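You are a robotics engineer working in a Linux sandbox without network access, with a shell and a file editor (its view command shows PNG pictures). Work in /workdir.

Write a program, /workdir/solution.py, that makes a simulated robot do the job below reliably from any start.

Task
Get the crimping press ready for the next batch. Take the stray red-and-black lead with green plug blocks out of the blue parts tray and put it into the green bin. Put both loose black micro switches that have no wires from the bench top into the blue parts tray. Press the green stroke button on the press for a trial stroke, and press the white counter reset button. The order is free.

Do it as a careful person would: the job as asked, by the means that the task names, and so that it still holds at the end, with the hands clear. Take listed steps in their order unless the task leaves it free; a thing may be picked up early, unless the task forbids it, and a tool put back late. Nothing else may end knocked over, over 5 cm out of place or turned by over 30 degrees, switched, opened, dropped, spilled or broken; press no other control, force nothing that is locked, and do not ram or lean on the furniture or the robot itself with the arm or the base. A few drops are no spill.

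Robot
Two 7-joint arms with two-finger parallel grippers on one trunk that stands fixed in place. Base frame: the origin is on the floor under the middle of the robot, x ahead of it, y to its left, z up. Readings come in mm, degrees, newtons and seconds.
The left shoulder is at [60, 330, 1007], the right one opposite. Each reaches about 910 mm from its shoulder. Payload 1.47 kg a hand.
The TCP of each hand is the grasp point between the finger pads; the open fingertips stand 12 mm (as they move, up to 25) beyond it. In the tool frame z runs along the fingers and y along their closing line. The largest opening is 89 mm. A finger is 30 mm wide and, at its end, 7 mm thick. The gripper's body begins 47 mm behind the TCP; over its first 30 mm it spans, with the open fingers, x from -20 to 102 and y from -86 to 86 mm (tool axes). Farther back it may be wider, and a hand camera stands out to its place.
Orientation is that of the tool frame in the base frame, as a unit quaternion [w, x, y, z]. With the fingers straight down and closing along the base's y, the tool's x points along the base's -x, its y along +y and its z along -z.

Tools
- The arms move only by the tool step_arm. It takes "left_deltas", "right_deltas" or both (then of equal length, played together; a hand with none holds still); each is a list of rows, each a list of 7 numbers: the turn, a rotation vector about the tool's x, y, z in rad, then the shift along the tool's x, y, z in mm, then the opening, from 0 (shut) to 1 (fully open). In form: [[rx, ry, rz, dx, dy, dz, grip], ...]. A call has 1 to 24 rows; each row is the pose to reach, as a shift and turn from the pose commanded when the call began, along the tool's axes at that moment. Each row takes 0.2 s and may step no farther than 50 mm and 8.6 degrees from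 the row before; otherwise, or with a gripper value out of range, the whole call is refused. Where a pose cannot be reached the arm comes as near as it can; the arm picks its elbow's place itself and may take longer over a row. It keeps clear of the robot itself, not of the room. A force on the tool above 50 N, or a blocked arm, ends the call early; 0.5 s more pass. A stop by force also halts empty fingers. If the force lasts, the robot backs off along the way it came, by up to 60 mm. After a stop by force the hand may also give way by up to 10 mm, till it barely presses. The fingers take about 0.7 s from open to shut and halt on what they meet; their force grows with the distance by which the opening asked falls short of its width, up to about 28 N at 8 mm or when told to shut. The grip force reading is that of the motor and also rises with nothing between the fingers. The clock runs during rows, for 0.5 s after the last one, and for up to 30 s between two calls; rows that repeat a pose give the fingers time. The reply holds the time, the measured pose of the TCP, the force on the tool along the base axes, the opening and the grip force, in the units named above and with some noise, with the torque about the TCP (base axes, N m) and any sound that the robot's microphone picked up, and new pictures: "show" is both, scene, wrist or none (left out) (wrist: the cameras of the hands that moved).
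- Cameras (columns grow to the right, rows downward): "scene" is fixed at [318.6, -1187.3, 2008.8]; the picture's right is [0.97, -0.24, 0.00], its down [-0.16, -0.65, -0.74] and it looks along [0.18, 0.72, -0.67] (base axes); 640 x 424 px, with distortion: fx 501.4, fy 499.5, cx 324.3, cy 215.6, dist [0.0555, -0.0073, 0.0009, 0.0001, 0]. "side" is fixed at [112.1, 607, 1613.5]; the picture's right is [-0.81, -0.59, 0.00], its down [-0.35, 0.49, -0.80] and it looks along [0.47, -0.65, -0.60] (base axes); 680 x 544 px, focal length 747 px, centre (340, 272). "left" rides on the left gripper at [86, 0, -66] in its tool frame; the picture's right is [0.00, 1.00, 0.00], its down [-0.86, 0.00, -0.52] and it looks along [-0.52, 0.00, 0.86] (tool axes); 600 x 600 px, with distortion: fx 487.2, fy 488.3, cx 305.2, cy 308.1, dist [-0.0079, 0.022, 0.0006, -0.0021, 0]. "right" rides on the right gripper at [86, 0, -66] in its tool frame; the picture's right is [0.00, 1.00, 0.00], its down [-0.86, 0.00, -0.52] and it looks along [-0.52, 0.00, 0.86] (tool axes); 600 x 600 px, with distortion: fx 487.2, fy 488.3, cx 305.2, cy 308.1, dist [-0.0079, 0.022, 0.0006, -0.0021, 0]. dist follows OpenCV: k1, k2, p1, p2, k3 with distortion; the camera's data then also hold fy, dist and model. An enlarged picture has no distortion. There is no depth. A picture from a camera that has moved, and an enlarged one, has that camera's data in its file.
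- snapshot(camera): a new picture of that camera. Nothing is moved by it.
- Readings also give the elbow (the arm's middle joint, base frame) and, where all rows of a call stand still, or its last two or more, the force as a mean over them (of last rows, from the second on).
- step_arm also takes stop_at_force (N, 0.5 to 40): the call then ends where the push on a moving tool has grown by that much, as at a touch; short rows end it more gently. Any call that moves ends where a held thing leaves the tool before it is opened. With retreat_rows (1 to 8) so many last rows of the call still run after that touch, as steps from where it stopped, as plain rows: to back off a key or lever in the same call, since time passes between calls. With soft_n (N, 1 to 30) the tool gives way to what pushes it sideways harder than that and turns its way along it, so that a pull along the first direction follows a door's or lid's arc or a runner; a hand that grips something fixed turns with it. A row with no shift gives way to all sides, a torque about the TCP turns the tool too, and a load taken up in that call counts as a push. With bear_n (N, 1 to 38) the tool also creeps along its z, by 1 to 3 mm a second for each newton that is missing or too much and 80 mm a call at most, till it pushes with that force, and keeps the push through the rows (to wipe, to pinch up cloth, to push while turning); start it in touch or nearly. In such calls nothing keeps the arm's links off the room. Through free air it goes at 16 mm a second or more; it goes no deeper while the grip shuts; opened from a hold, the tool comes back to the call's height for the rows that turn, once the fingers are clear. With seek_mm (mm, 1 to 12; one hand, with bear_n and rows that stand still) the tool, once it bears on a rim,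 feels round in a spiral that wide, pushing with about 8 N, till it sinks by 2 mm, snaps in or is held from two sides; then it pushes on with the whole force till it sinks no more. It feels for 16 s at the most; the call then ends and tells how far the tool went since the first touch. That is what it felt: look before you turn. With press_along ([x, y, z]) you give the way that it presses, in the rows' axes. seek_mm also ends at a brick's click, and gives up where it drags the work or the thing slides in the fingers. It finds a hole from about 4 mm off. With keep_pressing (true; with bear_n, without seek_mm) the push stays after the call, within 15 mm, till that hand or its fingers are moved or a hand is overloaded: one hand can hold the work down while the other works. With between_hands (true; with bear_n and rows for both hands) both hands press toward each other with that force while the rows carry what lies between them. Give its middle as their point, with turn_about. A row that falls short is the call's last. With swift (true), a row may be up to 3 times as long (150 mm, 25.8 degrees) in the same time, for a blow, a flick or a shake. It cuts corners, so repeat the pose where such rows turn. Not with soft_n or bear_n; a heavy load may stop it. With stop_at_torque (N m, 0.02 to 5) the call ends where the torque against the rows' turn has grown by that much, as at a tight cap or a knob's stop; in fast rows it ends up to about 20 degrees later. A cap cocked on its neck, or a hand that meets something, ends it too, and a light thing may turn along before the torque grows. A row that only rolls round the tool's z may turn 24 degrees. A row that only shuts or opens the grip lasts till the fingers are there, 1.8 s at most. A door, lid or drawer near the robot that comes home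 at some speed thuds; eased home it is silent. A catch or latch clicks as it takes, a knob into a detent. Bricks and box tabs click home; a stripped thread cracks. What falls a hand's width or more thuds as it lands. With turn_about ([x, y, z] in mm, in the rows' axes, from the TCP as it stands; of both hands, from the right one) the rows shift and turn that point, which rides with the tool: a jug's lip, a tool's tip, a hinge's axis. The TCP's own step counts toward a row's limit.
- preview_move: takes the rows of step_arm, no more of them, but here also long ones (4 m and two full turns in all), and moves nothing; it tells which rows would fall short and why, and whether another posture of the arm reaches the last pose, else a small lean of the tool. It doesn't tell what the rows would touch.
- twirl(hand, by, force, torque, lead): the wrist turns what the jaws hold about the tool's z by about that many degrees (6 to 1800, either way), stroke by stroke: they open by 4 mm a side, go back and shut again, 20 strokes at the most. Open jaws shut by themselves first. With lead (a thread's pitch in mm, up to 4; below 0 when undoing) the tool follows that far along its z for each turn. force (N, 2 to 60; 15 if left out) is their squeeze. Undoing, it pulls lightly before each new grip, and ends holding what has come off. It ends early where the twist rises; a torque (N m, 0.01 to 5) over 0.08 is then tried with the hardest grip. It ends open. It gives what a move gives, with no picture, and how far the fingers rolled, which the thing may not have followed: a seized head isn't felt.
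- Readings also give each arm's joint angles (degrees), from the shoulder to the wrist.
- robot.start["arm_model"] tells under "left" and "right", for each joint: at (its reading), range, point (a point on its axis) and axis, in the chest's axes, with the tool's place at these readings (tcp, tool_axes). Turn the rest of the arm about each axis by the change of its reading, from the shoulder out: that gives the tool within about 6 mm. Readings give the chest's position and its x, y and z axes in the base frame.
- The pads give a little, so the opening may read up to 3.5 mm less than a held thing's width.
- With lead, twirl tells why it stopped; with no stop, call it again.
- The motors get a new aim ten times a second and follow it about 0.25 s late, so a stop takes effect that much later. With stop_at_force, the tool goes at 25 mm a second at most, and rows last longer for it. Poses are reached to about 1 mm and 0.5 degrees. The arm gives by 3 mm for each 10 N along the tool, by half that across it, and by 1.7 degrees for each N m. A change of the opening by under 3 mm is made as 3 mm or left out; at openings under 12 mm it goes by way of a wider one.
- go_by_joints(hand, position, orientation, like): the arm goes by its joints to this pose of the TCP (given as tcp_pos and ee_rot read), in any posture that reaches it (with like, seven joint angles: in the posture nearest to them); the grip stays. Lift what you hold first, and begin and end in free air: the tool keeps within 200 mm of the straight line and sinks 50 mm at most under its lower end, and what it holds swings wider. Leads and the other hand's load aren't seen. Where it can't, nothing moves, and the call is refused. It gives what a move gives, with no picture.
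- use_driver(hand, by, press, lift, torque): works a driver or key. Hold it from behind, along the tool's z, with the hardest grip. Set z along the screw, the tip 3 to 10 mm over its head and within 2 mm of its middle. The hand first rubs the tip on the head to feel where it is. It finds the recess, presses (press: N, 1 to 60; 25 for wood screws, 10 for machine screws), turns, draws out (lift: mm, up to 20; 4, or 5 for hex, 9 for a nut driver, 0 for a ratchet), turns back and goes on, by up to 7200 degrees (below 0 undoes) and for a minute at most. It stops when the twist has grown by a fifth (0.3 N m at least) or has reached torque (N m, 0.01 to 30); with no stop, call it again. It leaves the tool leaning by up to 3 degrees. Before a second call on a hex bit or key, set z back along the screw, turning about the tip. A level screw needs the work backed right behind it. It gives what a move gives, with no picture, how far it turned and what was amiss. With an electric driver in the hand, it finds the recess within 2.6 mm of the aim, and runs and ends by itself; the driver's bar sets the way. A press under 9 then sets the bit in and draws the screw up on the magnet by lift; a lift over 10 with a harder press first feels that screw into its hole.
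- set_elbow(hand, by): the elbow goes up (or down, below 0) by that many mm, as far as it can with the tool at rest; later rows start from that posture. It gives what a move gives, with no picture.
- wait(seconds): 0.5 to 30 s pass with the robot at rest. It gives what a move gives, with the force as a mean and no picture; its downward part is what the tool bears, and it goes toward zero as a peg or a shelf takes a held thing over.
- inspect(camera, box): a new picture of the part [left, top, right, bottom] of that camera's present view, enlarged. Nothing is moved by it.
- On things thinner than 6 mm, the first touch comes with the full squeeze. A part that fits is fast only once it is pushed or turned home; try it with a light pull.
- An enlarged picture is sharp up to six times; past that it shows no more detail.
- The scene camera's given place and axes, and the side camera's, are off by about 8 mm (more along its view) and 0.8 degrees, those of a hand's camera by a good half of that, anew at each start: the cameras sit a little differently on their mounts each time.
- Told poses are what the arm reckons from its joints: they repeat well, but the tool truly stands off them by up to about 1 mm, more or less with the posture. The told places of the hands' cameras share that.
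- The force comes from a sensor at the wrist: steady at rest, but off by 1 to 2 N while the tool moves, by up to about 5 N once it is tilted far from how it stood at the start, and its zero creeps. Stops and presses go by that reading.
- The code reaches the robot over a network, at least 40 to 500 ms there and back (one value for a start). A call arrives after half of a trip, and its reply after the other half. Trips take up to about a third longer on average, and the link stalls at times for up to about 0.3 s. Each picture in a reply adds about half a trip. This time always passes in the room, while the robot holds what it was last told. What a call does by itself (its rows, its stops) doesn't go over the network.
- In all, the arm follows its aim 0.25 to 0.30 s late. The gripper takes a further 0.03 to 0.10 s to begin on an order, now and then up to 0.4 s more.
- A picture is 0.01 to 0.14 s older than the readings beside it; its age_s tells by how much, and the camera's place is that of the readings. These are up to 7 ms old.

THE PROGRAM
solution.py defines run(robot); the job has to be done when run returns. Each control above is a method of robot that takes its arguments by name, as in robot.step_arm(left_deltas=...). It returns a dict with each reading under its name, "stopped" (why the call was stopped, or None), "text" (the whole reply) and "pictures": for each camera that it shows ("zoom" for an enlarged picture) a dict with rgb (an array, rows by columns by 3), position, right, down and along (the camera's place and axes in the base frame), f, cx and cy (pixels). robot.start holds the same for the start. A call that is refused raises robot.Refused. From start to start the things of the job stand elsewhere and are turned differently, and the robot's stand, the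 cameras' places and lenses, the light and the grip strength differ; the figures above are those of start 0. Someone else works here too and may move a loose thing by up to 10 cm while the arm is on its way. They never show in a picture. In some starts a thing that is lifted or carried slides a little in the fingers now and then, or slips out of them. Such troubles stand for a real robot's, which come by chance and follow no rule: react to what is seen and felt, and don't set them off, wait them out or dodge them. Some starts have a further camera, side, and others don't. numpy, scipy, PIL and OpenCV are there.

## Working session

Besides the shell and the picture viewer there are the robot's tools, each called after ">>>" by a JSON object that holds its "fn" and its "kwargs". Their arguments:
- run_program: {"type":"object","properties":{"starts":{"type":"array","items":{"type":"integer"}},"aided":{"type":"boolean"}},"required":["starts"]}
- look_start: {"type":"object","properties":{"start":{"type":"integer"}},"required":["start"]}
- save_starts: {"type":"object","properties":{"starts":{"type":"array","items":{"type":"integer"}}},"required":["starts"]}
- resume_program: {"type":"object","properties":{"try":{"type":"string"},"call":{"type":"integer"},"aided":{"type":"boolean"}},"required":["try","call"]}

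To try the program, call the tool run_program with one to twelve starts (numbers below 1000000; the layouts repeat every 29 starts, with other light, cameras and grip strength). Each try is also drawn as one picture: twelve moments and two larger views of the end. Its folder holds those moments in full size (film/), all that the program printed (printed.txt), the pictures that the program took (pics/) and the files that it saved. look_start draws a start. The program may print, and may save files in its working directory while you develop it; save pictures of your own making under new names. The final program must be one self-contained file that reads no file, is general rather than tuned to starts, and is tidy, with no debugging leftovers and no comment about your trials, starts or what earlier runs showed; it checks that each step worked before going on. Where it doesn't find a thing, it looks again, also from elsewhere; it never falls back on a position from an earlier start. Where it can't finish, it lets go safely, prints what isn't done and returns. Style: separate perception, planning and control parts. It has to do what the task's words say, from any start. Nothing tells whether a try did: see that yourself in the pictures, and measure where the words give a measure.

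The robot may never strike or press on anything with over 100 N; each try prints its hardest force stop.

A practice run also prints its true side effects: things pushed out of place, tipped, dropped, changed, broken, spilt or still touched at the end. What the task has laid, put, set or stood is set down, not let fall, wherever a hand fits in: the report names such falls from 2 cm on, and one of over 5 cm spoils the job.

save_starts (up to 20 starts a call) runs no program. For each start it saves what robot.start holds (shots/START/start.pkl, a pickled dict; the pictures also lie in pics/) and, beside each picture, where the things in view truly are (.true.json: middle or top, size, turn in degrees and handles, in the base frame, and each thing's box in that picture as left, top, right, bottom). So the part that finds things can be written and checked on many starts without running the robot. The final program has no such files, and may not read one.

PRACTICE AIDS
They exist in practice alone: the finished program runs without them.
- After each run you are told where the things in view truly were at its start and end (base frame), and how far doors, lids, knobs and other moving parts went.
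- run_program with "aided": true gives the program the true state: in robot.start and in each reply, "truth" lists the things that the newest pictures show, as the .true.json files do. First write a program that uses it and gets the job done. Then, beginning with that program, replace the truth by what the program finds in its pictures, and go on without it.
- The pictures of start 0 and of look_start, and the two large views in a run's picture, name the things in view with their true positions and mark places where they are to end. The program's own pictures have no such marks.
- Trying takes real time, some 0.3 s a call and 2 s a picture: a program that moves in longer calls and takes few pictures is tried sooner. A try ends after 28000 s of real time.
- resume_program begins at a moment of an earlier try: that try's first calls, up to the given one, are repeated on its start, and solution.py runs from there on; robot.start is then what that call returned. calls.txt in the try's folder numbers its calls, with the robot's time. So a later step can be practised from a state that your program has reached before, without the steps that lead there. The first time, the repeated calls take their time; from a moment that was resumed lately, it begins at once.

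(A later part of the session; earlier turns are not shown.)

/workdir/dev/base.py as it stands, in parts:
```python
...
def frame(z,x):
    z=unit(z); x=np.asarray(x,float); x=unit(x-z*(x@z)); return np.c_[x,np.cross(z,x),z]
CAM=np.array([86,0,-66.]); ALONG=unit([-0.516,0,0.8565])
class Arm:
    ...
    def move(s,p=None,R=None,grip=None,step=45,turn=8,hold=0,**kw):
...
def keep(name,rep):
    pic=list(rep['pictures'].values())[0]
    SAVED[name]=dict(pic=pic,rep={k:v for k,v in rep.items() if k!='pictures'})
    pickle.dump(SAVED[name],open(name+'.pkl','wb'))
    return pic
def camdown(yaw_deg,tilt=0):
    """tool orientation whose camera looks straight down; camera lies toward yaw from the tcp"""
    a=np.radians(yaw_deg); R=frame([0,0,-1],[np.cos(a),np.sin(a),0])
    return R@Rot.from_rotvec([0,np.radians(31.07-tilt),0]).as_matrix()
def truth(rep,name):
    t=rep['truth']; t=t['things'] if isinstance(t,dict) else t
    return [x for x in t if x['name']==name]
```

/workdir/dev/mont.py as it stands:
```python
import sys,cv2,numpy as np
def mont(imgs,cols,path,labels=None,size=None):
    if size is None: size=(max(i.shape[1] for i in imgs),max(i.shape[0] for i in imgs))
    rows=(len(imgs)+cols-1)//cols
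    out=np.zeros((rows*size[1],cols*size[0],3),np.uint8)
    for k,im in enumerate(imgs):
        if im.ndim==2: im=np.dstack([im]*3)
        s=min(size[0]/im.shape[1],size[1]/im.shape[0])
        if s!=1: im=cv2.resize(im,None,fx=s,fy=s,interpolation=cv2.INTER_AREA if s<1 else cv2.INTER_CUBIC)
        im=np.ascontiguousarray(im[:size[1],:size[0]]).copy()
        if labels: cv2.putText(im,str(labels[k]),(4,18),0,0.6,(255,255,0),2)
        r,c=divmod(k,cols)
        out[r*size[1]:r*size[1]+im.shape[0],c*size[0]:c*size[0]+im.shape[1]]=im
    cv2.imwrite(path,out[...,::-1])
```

View /workdir/runs/003_start8/film.png

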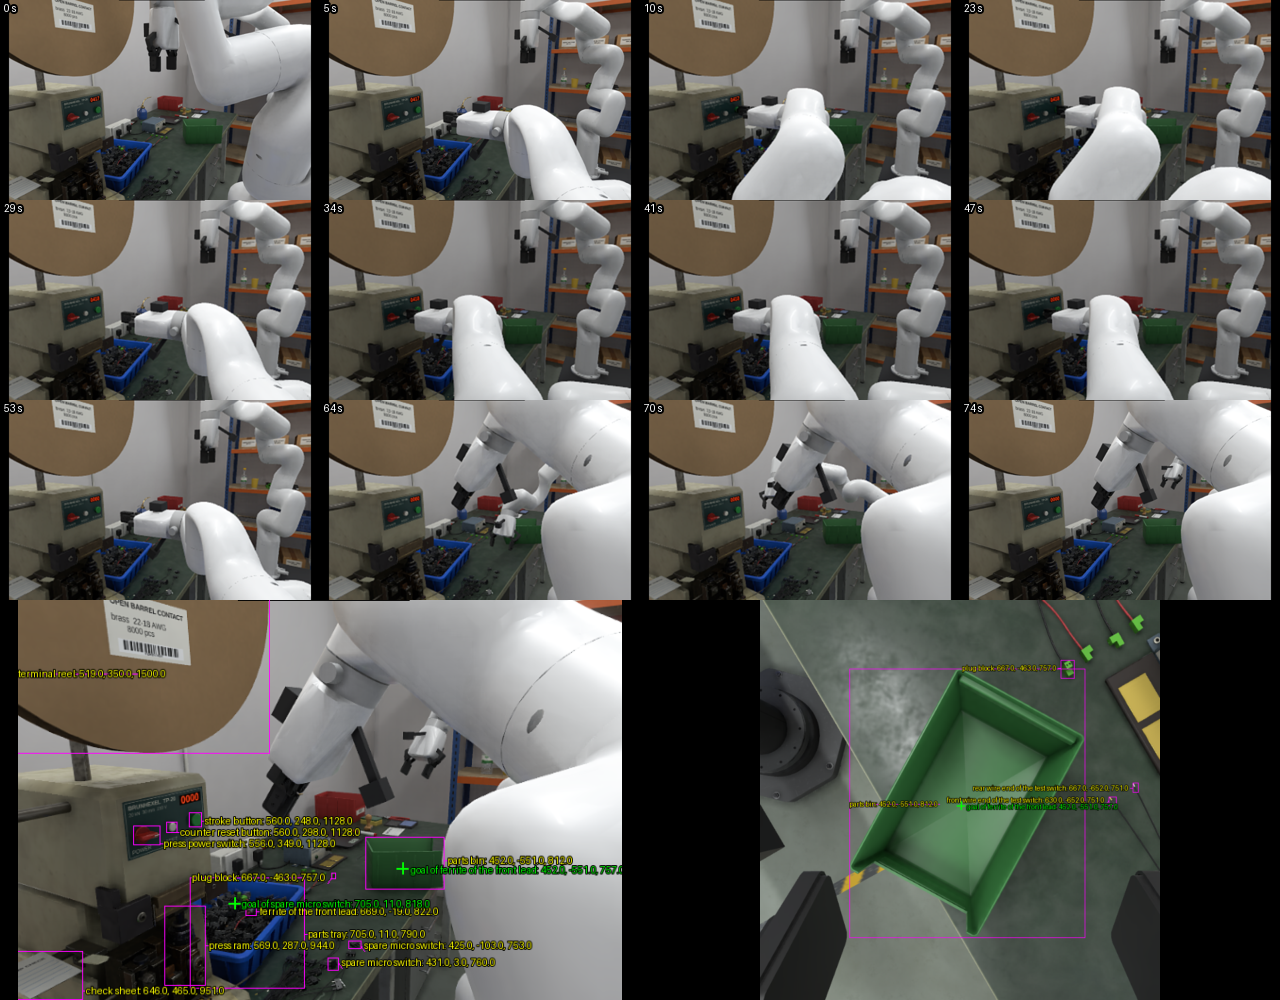

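```bash
cd /workdir/dev; cat > show.py <<'E'
import sys,pickle,glob
from mont import *
def load(run,n):
    d=glob.glob(f'/workdir/runs/{run}*')[0]
    return pickle.load(open(f'{d}/{n}.pkl','rb'))
if __name__=='__main__':
    run=sys.argv[1];cols=int(sys.argv[2]);size=int(sys.argv[3]);ns=sys.argv[4:]
    P=[load(run,n)['pic'] for n in ns]
    for n,p in zip(ns,P):print(n,p['rgb'].shape,p['f'],p['cx'],p['cy'],p['position'])
    mont([p['rgb'] for p in P],cols,'/workdir/view/a.png',ns,size=(size,size))
E
python3 show.py 003 3 500 panel0 panel1 near0 after0 after1 bin; cp ../view/a.png ../view/b.png; python3 show.py 003 3 600 top0 top1z leadz sw0z sw1 sw1z;  python3 -c "
from show import *
r=load('003','sw1z')['rep']
print([k for k in r]); print(r['text'][:300])
"; grep -o "heard: click.*" ../runs/003_start8/printed.txt | cut -c1-400
```

```text
panel0 (600, 600, 3) 487.2 305.2 308.1 [ 233.1  297.  1140.1]
panel1 (600, 600, 3) 487.2 305.2 308.1 [ 338.5  272.4 1042.1]
near0 (600, 600, 3) 487.2 305.2 308.1 [ 443.3  247.7 1040.8]
after0 (600, 600, 3) 487.2 305.2 308.1 [ 344.5  272.9 1041.4]
after1 (600, 600, 3) 487.2 305.2 308.1 [ 347.   272.3 1042.4]
bin (600, 600, 3) 487.2 305.2 308.1 [ 453.6 -552.9 1214.3]
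top0 (600, 600, 3) 487.2 305.2 308.1 [ 451.1 -150.2 1250.7]
top1z (600, 600, 3) 1460.6 315.1 324.3 [ 450.8  -29.6 1100.4]
leadz (600, 600, 3) 973.1 299.5 416.1 [ 668.1  -78.4 1151. ]
sw0z (600, 600, 3) 1826.5 300.2 300.4 [ 424.7 -103.7  974.4]
sw1 (600, 600, 3) 487.2 305.2 308.1 [432.4   5.2 980.5]
sw1z (600, 600, 3) 1826.5 300.2 300.4 [432.7   4.7 980.1]
['stopped', 'text', '3.75 times; it has an f, cx and cy of its own', 'truth']
3.75 times; it has an f, cx and cy of its own
heard: click'] [('left_mean force', [-1.77, 0.93, -0.22]), ('right_mean force', [0.19, -0.13, -0.07]), ("left joints allow a turn about the tool's z of", [200.0, -290.0]), ('heard', 'click')]
heard: click'] [('left_mean force', [-9.91, 1.44, -0.04]), ('right_mean force', [0.15, -0.21, 0.0]), ("left joints allow a turn about the tool's z of", [180.0, -290.0]), ('heard', 'click')]
```

View /workdir/view/b.png

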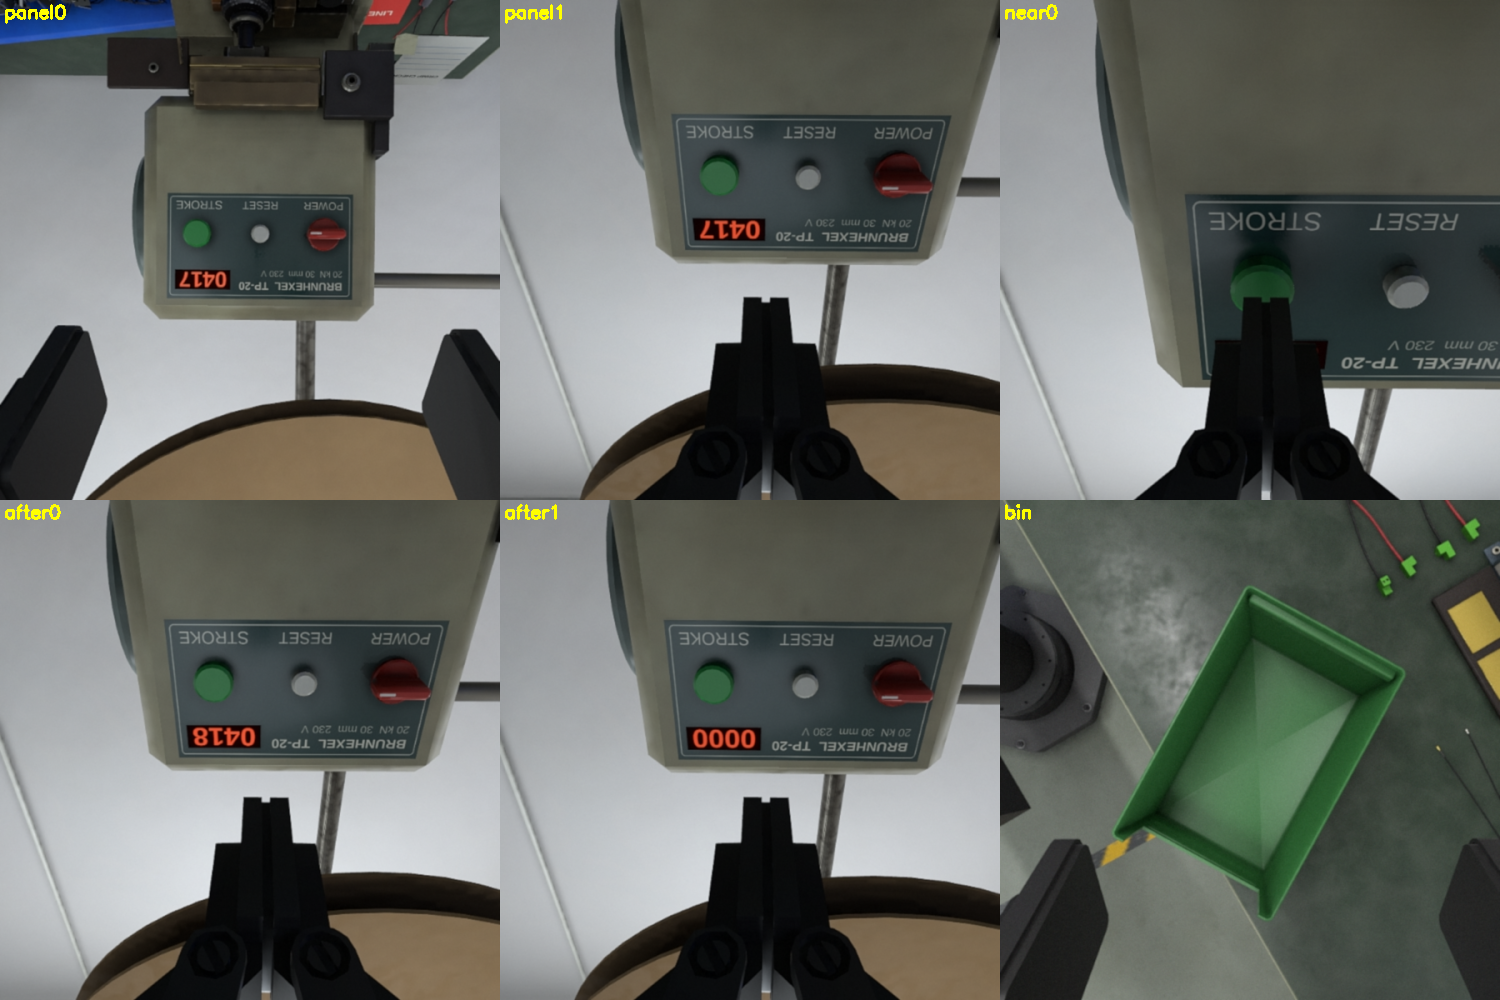

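View /workdir/view/a.png

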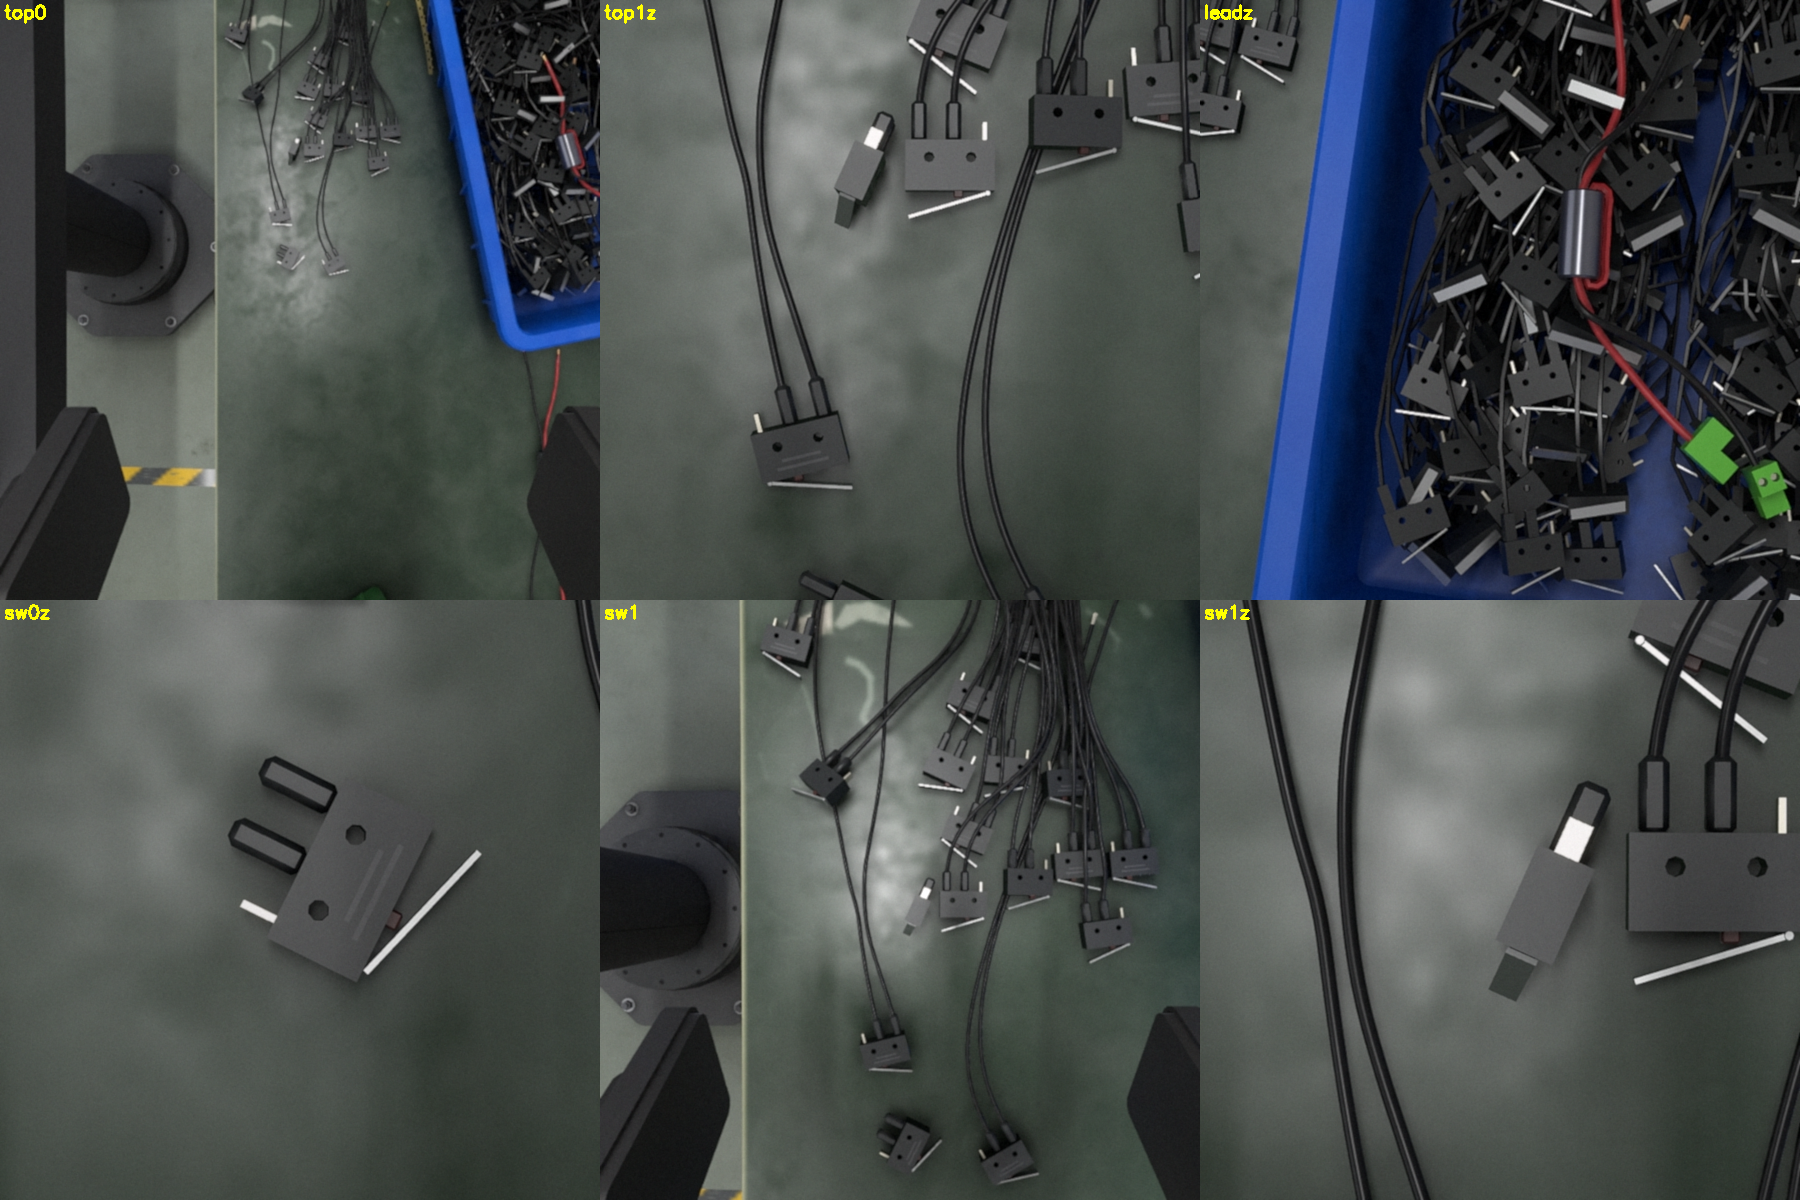

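```bash
cd /workdir
cat > dev/x2.py <<'E'
def down(yaw,lean=0,az=0):
    a=np.radians(yaw); R=frame([0,0,-1],[np.cos(a),np.sin(a),0])
    b=np.radians(az)
    return Rot.from_rotvec(np.radians(lean)*np.array([np.sin(b),-np.cos(b),0])).as_matrix()@R
def tip(w):
    y=26+w/2-35; return 59.1+np.sqrt(55**2-y*y)+61-150
def run(robot):
    st=robot.start
    L=Arm(robot,'left');A=Arm(robot,'right')
    L.move([300,300,1240],down(180))
    L.move([300,300,1240],down(90))
    Rl=frame([0,-1,-0.6],[0,0,-1])
    L.move(np.array([300,330,1120])-Rl@CAM,Rl)
    for yaw in (120,90,0):
        A.move([300,-100,1050],down(yaw))
        if yaw==120:continue
        for g in (1,0.4,0.18):
            A.move(grip=g,hold=5)
            rep=robot.inspect(camera='left',box=[155,158,455,458]);rep['A']=(A.p,A.R,A.w);keep(f'g{yaw}_{int(g*100)}',rep)
    A.move([300,-100,1150],down(60),grip=1)
    # survey views
    k=0
    for yaw,tgt,d,tilt in [(130,(560,-100),450,25),(90,(560,-100),450,25),(0,(560,-100),450,20),(-90,(560,-150),450,25),(-90,(560,-450),450,20),(0,(560,-450),450,20),(90,(560,-450),450,20)]:
        R=camdown(yaw,tilt);al=R@ALONG
        A.move(np.array([*tgt,750])-al*d/abs(al[2])-R@CAM,R)
        keep(f'sv{k}',robot.snapshot(camera='right'));k+=1
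    f=truth(st,'ferrite of the front lead')[0];c=np.array(f['centre'],float)
    az=np.degrees(np.arctan2(c[1]+330,c[0]-60))
    R=down(f['yaw']+180,12,az)
    A.move([500,-200,1100],R,grip=0.4)
    A.move(c-R[:,2]*150,R)
    keep('lead0',robot.snapshot(camera='right'))
    A.move(c-R[:,2]*50,R)
    keep('lead1',robot.snapshot(camera='right'))
    A.move(c-R[:,2]*(tip(35)-14),R,step=3,stop_at_force=3)
    print('tip z',(A.p+A.R[:,2]*tip(A.w)))
    keep('lead2',robot.snapshot(camera='right'))
    A.move(c-R[:,2]*(tip(15)-5),R)
    rep=A.move(grip=0,hold=4);print(rep['right_gripper_force'])
    keep('lead3',robot.snapshot(camera='right'))
    A.move(A.p+[0,0,150],step=20)
    keep('lead4',robot.snapshot(camera='right'))
    A.move([300,-100,1170],down(90),step=30)
    A.move([300,-100,1170],down(0),step=30)
    rep=robot.snapshot(camera='left');rep['A']=(A.p,A.R,A.w);keep('hang',rep)
    keep('hangr',robot.snapshot(camera='right'))
    b=truth(st,'parts bin')[0];c=np.array(b['centre'],float)
    R=down(b['yaw']+90);x=R[:,0]
    A.move([c[0],c[1],1050]-x*10,R,step=30)
    keep('bin0',robot.snapshot(camera='right'))
    A.move([c[0],c[1],900]-x*10,R,step=20)
    keep('bin1',robot.snapshot(camera='right'))
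    A.move([c[0],c[1],770]-x*10,R,step=5,stop_at_force=3)
    print('tip z',(A.p+A.R[:,2]*tip(A.w)))
    keep('bin2',robot.snapshot(camera='right'))
    keep('bin2s',robot.inspect(camera='scene',box=[250,250,420,420]))
    A.move(A.p+[0,0,2])
    A.move(grip=0.3,hold=4)
    A.move(A.p+[0,0,200],step=20)
    keep('bin3',robot.snapshot(camera='right'))
    A.move(grip=1)
    for k,yaw in enumerate((b['yaw']+90,b['yaw'],b['yaw']-60)):
        R=camdown(yaw,35);al=R@ALONG
        A.move(c-al*420-R@CAM,R)
        keep(f'binv{k}',robot.snapshot(camera='right'))
E
cat dev/base.py dev/x2.py > solution.py; python3 -c "import solution"
```

```text
(no output)
```

>>> {"fn": "run_program", "kwargs": {"starts": [0], "aided": true}}

```text
start 0: the program ran to its end; ended at 106 s after 68 calls; force stops 0; side effects: none; picture: runs/004_start0/film.png
truly, at the start (base frame, mm): ferrite of the front lead middle [728.0, -62.0, 822.0], turned -76.0 degrees; parts bin middle [544.0, -489.0, 812.0], turned -53.0 degrees; spare micro switch middle [479.0, -303.0, 753.0], turned -162.0 degrees; parts tray middle [754.0, -39.0, 790.0], turned -78.0 degrees; spare micro switch middle [677.0, -305.0, 753.0], turned -12.0 degrees; stroke button middle [610.0, 198.0, 1128.0], slid to -0.0 (shut 0.0, open 4.0); counter reset button middle [610.0, 248.0, 1128.0], slid to -0.0 (shut 0.0, open 4.0); press power switch middle [606.0, 299.0, 1128.0], turned to 90.0 degrees (shut 0.0, open 90.0); terminal reel middle [569.0, 300.0, 1500.0], turned to 0.0 degrees (shut -190.0, open 360.0); press ram middle [619.0, 237.0, 944.0], slid to 0.0 (shut 0.0, open 30.0)
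truly, at the end (base frame, mm): ferrite of the front lead middle [537.0, -495.0, 761.0], turned -144.0 degrees; parts bin middle [544.0, -489.0, 812.0], turned -53.0 degrees; spare micro switch middle [479.0, -303.0, 753.0], turned -162.0 degrees; parts tray middle [754.0, -39.0, 790.0], turned -78.0 degrees; spare micro switch middle [677.0, -305.0, 753.0], turned -12.0 degrees; stroke button middle [610.0, 198.0, 1128.0], slid to -0.0 (shut 0.0, open 4.0); counter reset button middle [610.0, 248.0, 1128.0], slid to -0.0 (shut 0.0, open 4.0); press power switch middle [606.0, 299.0, 1128.0], turned to 90.0 degrees (shut 0.0, open 90.0); plug block middle [505.0, -593.0, 761.0], turned -124.0 degrees; plug block middle [506.0, -572.0, 758.0], turned -97.0 degrees; black wire middle [519.0, -543.0, 758.0]; red wire middle [513.0, -531.0, 758.0]; black wire middle [574.0, -480.0, 759.0]; red wire middle [574.0, -473.0, 758.0]; press ram middle [619.0, 237.0, 944.0], slid to 0.0 (shut 0.0, open 30.0); black wire end of the front lead middle [609.0, -474.0, 755.0], turned 15.0 degrees
truly, parts that move: stroke button slides from 0 (shut) to 4 (open) mm: -0 at the start, -0 to -0 on the way, -0 at the end; counter reset button slides from 0 (shut) to 4 (open) mm: -0 at the start, -0 to -0 on the way, -0 at the end; press power switch turns from 0 (shut) to 90 (open) degrees: 90 at the start, 90 to 90 on the way, 90 at the end; terminal reel turns from -190 (shut) to 360 (open) degrees: 0 at the start, 0 to 0 on the way, 0 at the end; press ram slides from 0 (shut) to 30 (open) mm: 0 at the start, 0 to 0 on the way, 0 at the end; tenth switch lever turns from 0 (shut) to 16 (open) degrees: -0 at the start, -0 to -0 on the way, -0 at the end; ninth switch lever turns from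 0 (shut) to 16 (open) degrees: -0 at the start, -0 to -0 on the way, -0 at the end; sixteenth switch lever turns from 0 (shut) to 16 (open) degrees: -0 at the start, -0 to -0 on the way, -0 at the end
1  0.5] w 35.6  
right t 58.9 p [718.  -66.4 869.7] err 1.4 0.2 q [ 16.8  44.4   7.5  72.6  -6.9  51.1 -78.7] F [-0.1 -0.5  0. ] w 35.6  
right t 62.2 p [724.  -63.5 843.9] err 11.9 0.4 q [ 17.   47.7   7.4  71.3  -7.3  49.2 -78.6] F [ 0.  -0.1  0.5] w 35.6 stopped in row 11 (right hand): the force on the tool changed by as much as was asked; the commanded pose now lies on the row's line, as far along as the tool got 
tip z [728.8 -61.6 820.1]
right t 63.5 p [725.1 -63.6 843.9] err 2.5 0.5 q [ 17.1  48.3   7.3  70.2  -7.1  50.  -78.2] F [-0.2 -1.3  2.8] w 35.6  
right t 65.4 p [724.3 -63.1 842.7] err 1.5 0.2 q [ 17.1  48.1   7.3  70.7  -7.1  49.7 -78.1] F [-0.6  0.1  2.1] w 16.7  
28.1
right t 68.0 p [724.7 -64.1 991.1] err 1.9 0.2 q [ 17.5  44.3   8.5  52.7  -6.5  71.5 -79.2] F [-0.3 -0.3 -0.5] w 16.7  
right t 72.2 p [ 299.8 -101.  1169.6] err 1.1 0.3 q [ 21.8 -26.   15.  107.2   6.6  97.8 -54. ] F [ 0.4 -0.5 -0.4] w 16.7  
right t 75.3 p [ 300.3 -100.1 1170.1] err 0.3 0.4 q [  2.2 -28.9  27.6 106.3  13.   99.6  29.3] F [-0.4 -0.3 -0.3] w 16.7  
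right t 79.9 p [ 538.  -493.9 1049.4] err 2.4 0.2 q [ -8.3   5.1 -11.2  97.4   1.   77.6 -56.9] F [ 0.1 -0.1 -0.5] w 16.7  
right t 82.4 p [ 536.6 -494.7  900.3] err 0.7 0.2 q [ -8.8  10.7 -10.8 115.4   2.5  54.  -58.1] F [-0.3 -0.3 -0.2] w 16.7  
right t 89.4 p [ 535.4 -494.7  782.2] err 12.2 0.3 q [-10.1  22.8  -9.1 120.8   5.9  36.7 -60. ] F [-0.4  0.3  0.7] w 16.7 stopped in row 7 (right hand): the force on the tool changed by as much as was asked; the commanded pose now lies on the row's line, as far along as the tool got 
tip z [ 535.4 -494.7  757.1]
right t 91.0 p [ 535.6 -494.7  784.1] err 0.2 0.1 q [-10.1  22.5  -9.2 120.8   5.8  37.  -59.9] F [-0.1 -0.2 -0.3] w 16.7  
right t 92.9 p [ 535.6 -494.6  784. ] err 0.1 0.0 q [-10.1  22.5  -9.2 120.8   5.8  37.  -59.9] F [ 0.  -0.2 -0.2] w 26.5  
right t 95.6 p [ 536.  -495.2  984.2] err 0.7 0.1 q [ -9.2   5.9 -10.4 107.2   1.2  66.9 -56.7] F [ 0.  -0.2  0.1] w 26.5  
right t 97.2 p [ 536.1 -495.3  984. ] err 0.2 0.1 q [ -9.3   5.9 -10.4 107.1   1.2  66.9 -56.7] F [-0.1 -0.2 -0.1] w 88.7  
right t 99.1 p [ 664.3 -398.3 1095.7] err 0.4 0.1 q [ -2.9  38.6  -5.6  40.4   0.8 104.  -44.2] F [-0.1 -0.2 -0.2] w 88.7  
right t 101.3 p [ 651.6 -487.3 1094.9] err 123.1 52.5 q [-12.6  50.1  -9.3  19.8   6.4 114.1 -15.9] F [-0.1  0.1 -0.5] w 88.7  
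right t 105.3 p [ 484.7 -626.6 1095.4] err 1.3 0.4 q [-14.9  10.4 -25.   84.    8.3  88.   73.1] F [-0.1  0.  -0.2] w 88.7
```

```bash
cd /workdir/dev; cut -c1-150 ../runs/004_start0/printed.txt | head -22; python3 show.py 004 3 600 g90_100 g90_40 g90_18 g0_100 g0_40 g0_18; cp ../view/a.png ../view/b.png; python3 show.py 004 4 450 lead0 lead1 lead2 lead3 lead4 hang hangr bin0 bin1 bin2 bin2s bin3 >/dev/null
```

```text
left t 2.3 p [ 300.4  298.7 1239.7] err 1.4 0.2 q [  51.1  -38.2  -20.1   99.6  -13.7  116.1 -151.3] F [-0.1 -0.4 -0.1] w 88.7  
left t 5.5 p [ 299.7  299.9 1239.9] err 0.3 0.2 q [ 138.8  -69.5  -18.7   90.3  -40.8  152.3 -175.1] F [-0.1 -0.2 -0.4] w 88.7  
left t 8.8 p [ 299.5  237.7 1168.3] err 12.1 5.7 q [ 175.  -115.7   19.5  127.8  -58.9  138.8 -157. ] F [0.2 0.9 1.8] w 88.7  
right t 11.1 p [ 300.2  -99.8 1050.2] err 0.3 0.3 q [ 28.5 -29.4  12.  130.    5.8  78.9 -81.9] F [-0.2 -0.3  0.3] w 88.7  
right t 12.7 p [ 299.4  -99.6 1049.9] err 0.7 0.2 q [ 22.6 -30.3  16.6 130.2   8.4  79.1 -54.8] F [-0.2 -0.1 -0.1] w 88.7  
right t 14.6 p [ 299.4  -99.6 1049.8] err 0.1 0.2 q [ 22.7 -30.3  16.5 130.2   8.4  79.1 -54.9] F [ 0.  -0.2  0. ] w 88.7  
right t 17.1 p [ 299.4  -99.7 1049.8] err 0.1 0.0 q [ 22.7 -30.3  16.5 130.2   8.4  79.1 -54.9] F [-0.2 -0.3  0.2] w 36.0  
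right t 19.6 p [ 299.4  -99.7 1049.8] err 0.0 0.0 q [ 22.7 -30.3  16.5 130.2   8.4  79.1 -54.9] F [-0.4  0.1  0. ] w 16.0  
right t 23.1 p [ 300.1  -99.9 1049.7] err 0.3 0.4 q [  2.  -34.8  31.3 129.4  17.6  81.9  26.1] F [-0.2 -0.1  0.2] w 16.0  
right t 25.6 p [ 300.2 -100.1 1049.9] err 0.3 0.0 q [  2.  -34.8  31.2 129.4  17.6  81.9  26. ] F [ 0.2 -0.2 -0.1] w 88.7  
right t 28.2 p [ 300.2 -100.1 1049.9] err 0.0 0.0 q [  2.  -34.8  31.2 129.4  17.6  81.9  26. ] F [ 0.  -0.2 -0.1] w 35.6  
right t 30.6 p [ 300.2 -100.1 1049.9] err 0.0 0.0 q [  2.  -34.8  31.2 129.4  17.6  81.9  26. ] F [ 0.  -0.2  0. ] w 15.7  
right t 33.1 p [ 300.3 -100.9 1150.2] err 1.0 0.3 q [ 15.7 -28.1  19.2 111.4   9.   95.  -26.5] F [-0.1  0.   0.1] w 88.4  
right t 35.7 p [ 475.8    0.8 1124.9] err 0.5 0.3 q [ 21.1  13.9  18.1  74.4   1.8  92.8 -91.2] F [-0.2 -0.3  0. ] w 88.7  
right t 37.6 p [ 559.5   31.2 1125.6] err 0.6 0.2 q [ 27.9  33.6  12.2  45.4  -2.1  97.7 -52.5] F [-0.3 -0.3  0.1] w 88.7  
right t 41.1 p [ 651.9 -100.2 1119.6] err 0.9 0.5 q [25.3 27.2 -4.3 58.4 -1.7 84.1 21.6] F [-0.2 -0.4  0.2] w 88.7  
right t 44.5 p [ 560.  -280.6 1125.2] err 0.7 0.4 q [ 25.    7.5 -18.   82.3  -4.1  91.5  97.1] F [ 0.  -0.7  0.5] w 88.4  
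right t 46.7 p [ 560.7 -542.4 1118.5] err 0.8 0.4 q [  6.2  12.2 -29.1  80.2  -4.2  84.8  67.8] F [ 0.1 -0.7  0.4] w 88.7  
right t 50.1 p [ 651.9 -450.4 1118.5] err 0.5 0.5 q [ -0.3  18.3 -15.7  72.3   7.5  79.1 -15.3] F [ 0.1 -0.6  0. ] w 88.7  
right t 53.5 p [ 560.  -357.7 1118.9] err 0.3 0.3 q [ -3.8   6.6  -5.3  84.4  11.8  90.7 -99.1] F [ 0.1 -0.1  0.1] w 88.4  
right t 55.3 p [ 500.5 -200.  1100.1] err 0.5 0.4 q [  7.5 -13.3   7.5 112.3   3.   69.2 -89.8] F [ 0.3 -0.4  0.1] w 35.6  
right t 57.2 p [699.1 -72.2 969.8] err 1.8 0.5 q [ 16.4  35.9   8.2  70.1  -5.1  62.5 -79.7] F [-0.1 -0.1  0.5] w 35.6  
g90_100 (600, 600, 3) 973.3 299.6 300.3 [ 298.4  341.7 1138.4]
g90_40 (600, 600, 3) 973.3 299.6 300.3 [ 298.4  341.7 1138.4]
g90_18 (600, 600, 3) 973.3 299.6 300.3 [ 298.4  341.7 1138.4]
g0_100 (600, 600, 3) 973.3 299.6 300.3 [ 298.4  341.7 1138.4]
g0_40 (600, 600, 3) 973.3 299.6 300.3 [ 298.4  341.7 1138.4]
g0_18 (600, 600, 3) 973.3 299.6 300.3 [ 298.4  341.7 1138.4]
```

View /workdir/view/a.png

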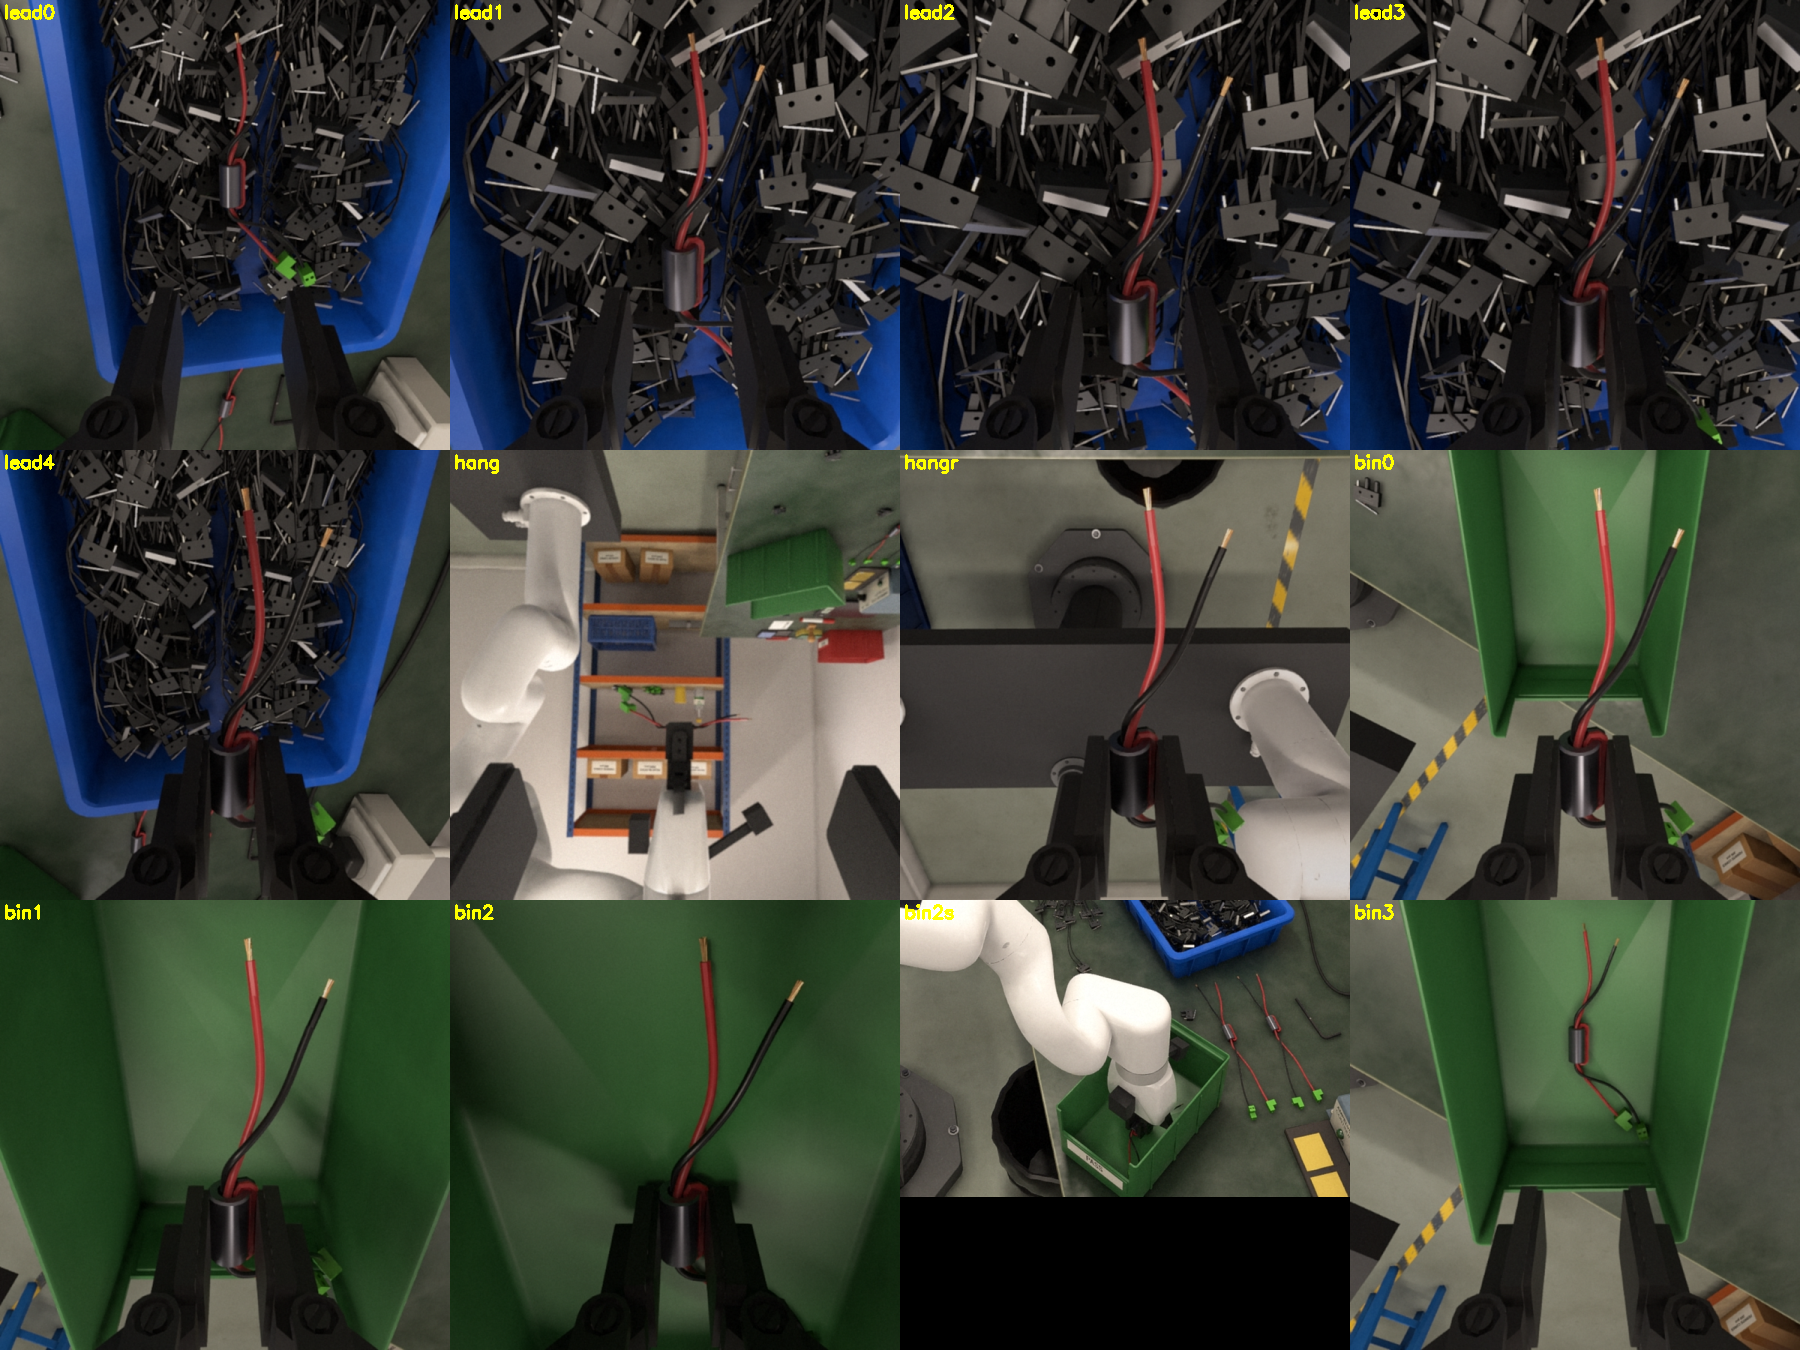

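```bash
cd /workdir
cd dev; cat > /tmp/g.py <<'E'
import sys; sys.path.insert(0,'/workdir/dev')
from show import *
import numpy as np
ims=[]
for n in 'g90_100 g90_40 g90_18 g0_100 g0_40 g0_18'.split():
    d=load('004',n);p=d['pic'];tp,R,w=d['rep']['A']
    ax=R[:,1] if n.startswith('g90') else R[:,0]
    a,z=np.meshgrid(np.arange(-120,120,0.4),np.arange(-200,40,0.4))
    X=tp+a[...,None]*ax+z[...,None]*R[:,2]-p['position']
    zz=X@p['along'];u=p['f']*(X@p['right'])/zz+p['cx'];v=p['f']*(X@p['down'])/zz+p['cy']
    im=cv2.remap(p['rgb'],u.astype('f4'),v.astype('f4'),cv2.INTER_LINEAR)
    im=(255*(im/255.)**0.6).astype('u1')
    for k in range(0,600,50):
        im[:,k]=im[:,k]//2+np.array([0,100,0],'u1');im[k]=im[k]//2+np.array([0,100,0],'u1')
        cv2.putText(im,str(int(k*.4-120)),(k,595),0,.35,(255,0,0));cv2.putText(im,str(int(k*.4-200)),(0,k),0,.35,(255,0,0))
    ims.append(im)
mont(ims[:3]+ims[4:5],4,'/workdir/view/a.png',size=(500,500))
E
python3 /tmp/g.py; cp ../view/a.png ../view/b.png; python3 show.py 004 4 480 sv0 sv1 sv2 sv3 sv4 sv6 binv0 binv2 >/dev/null
```

```text
(no output)
```

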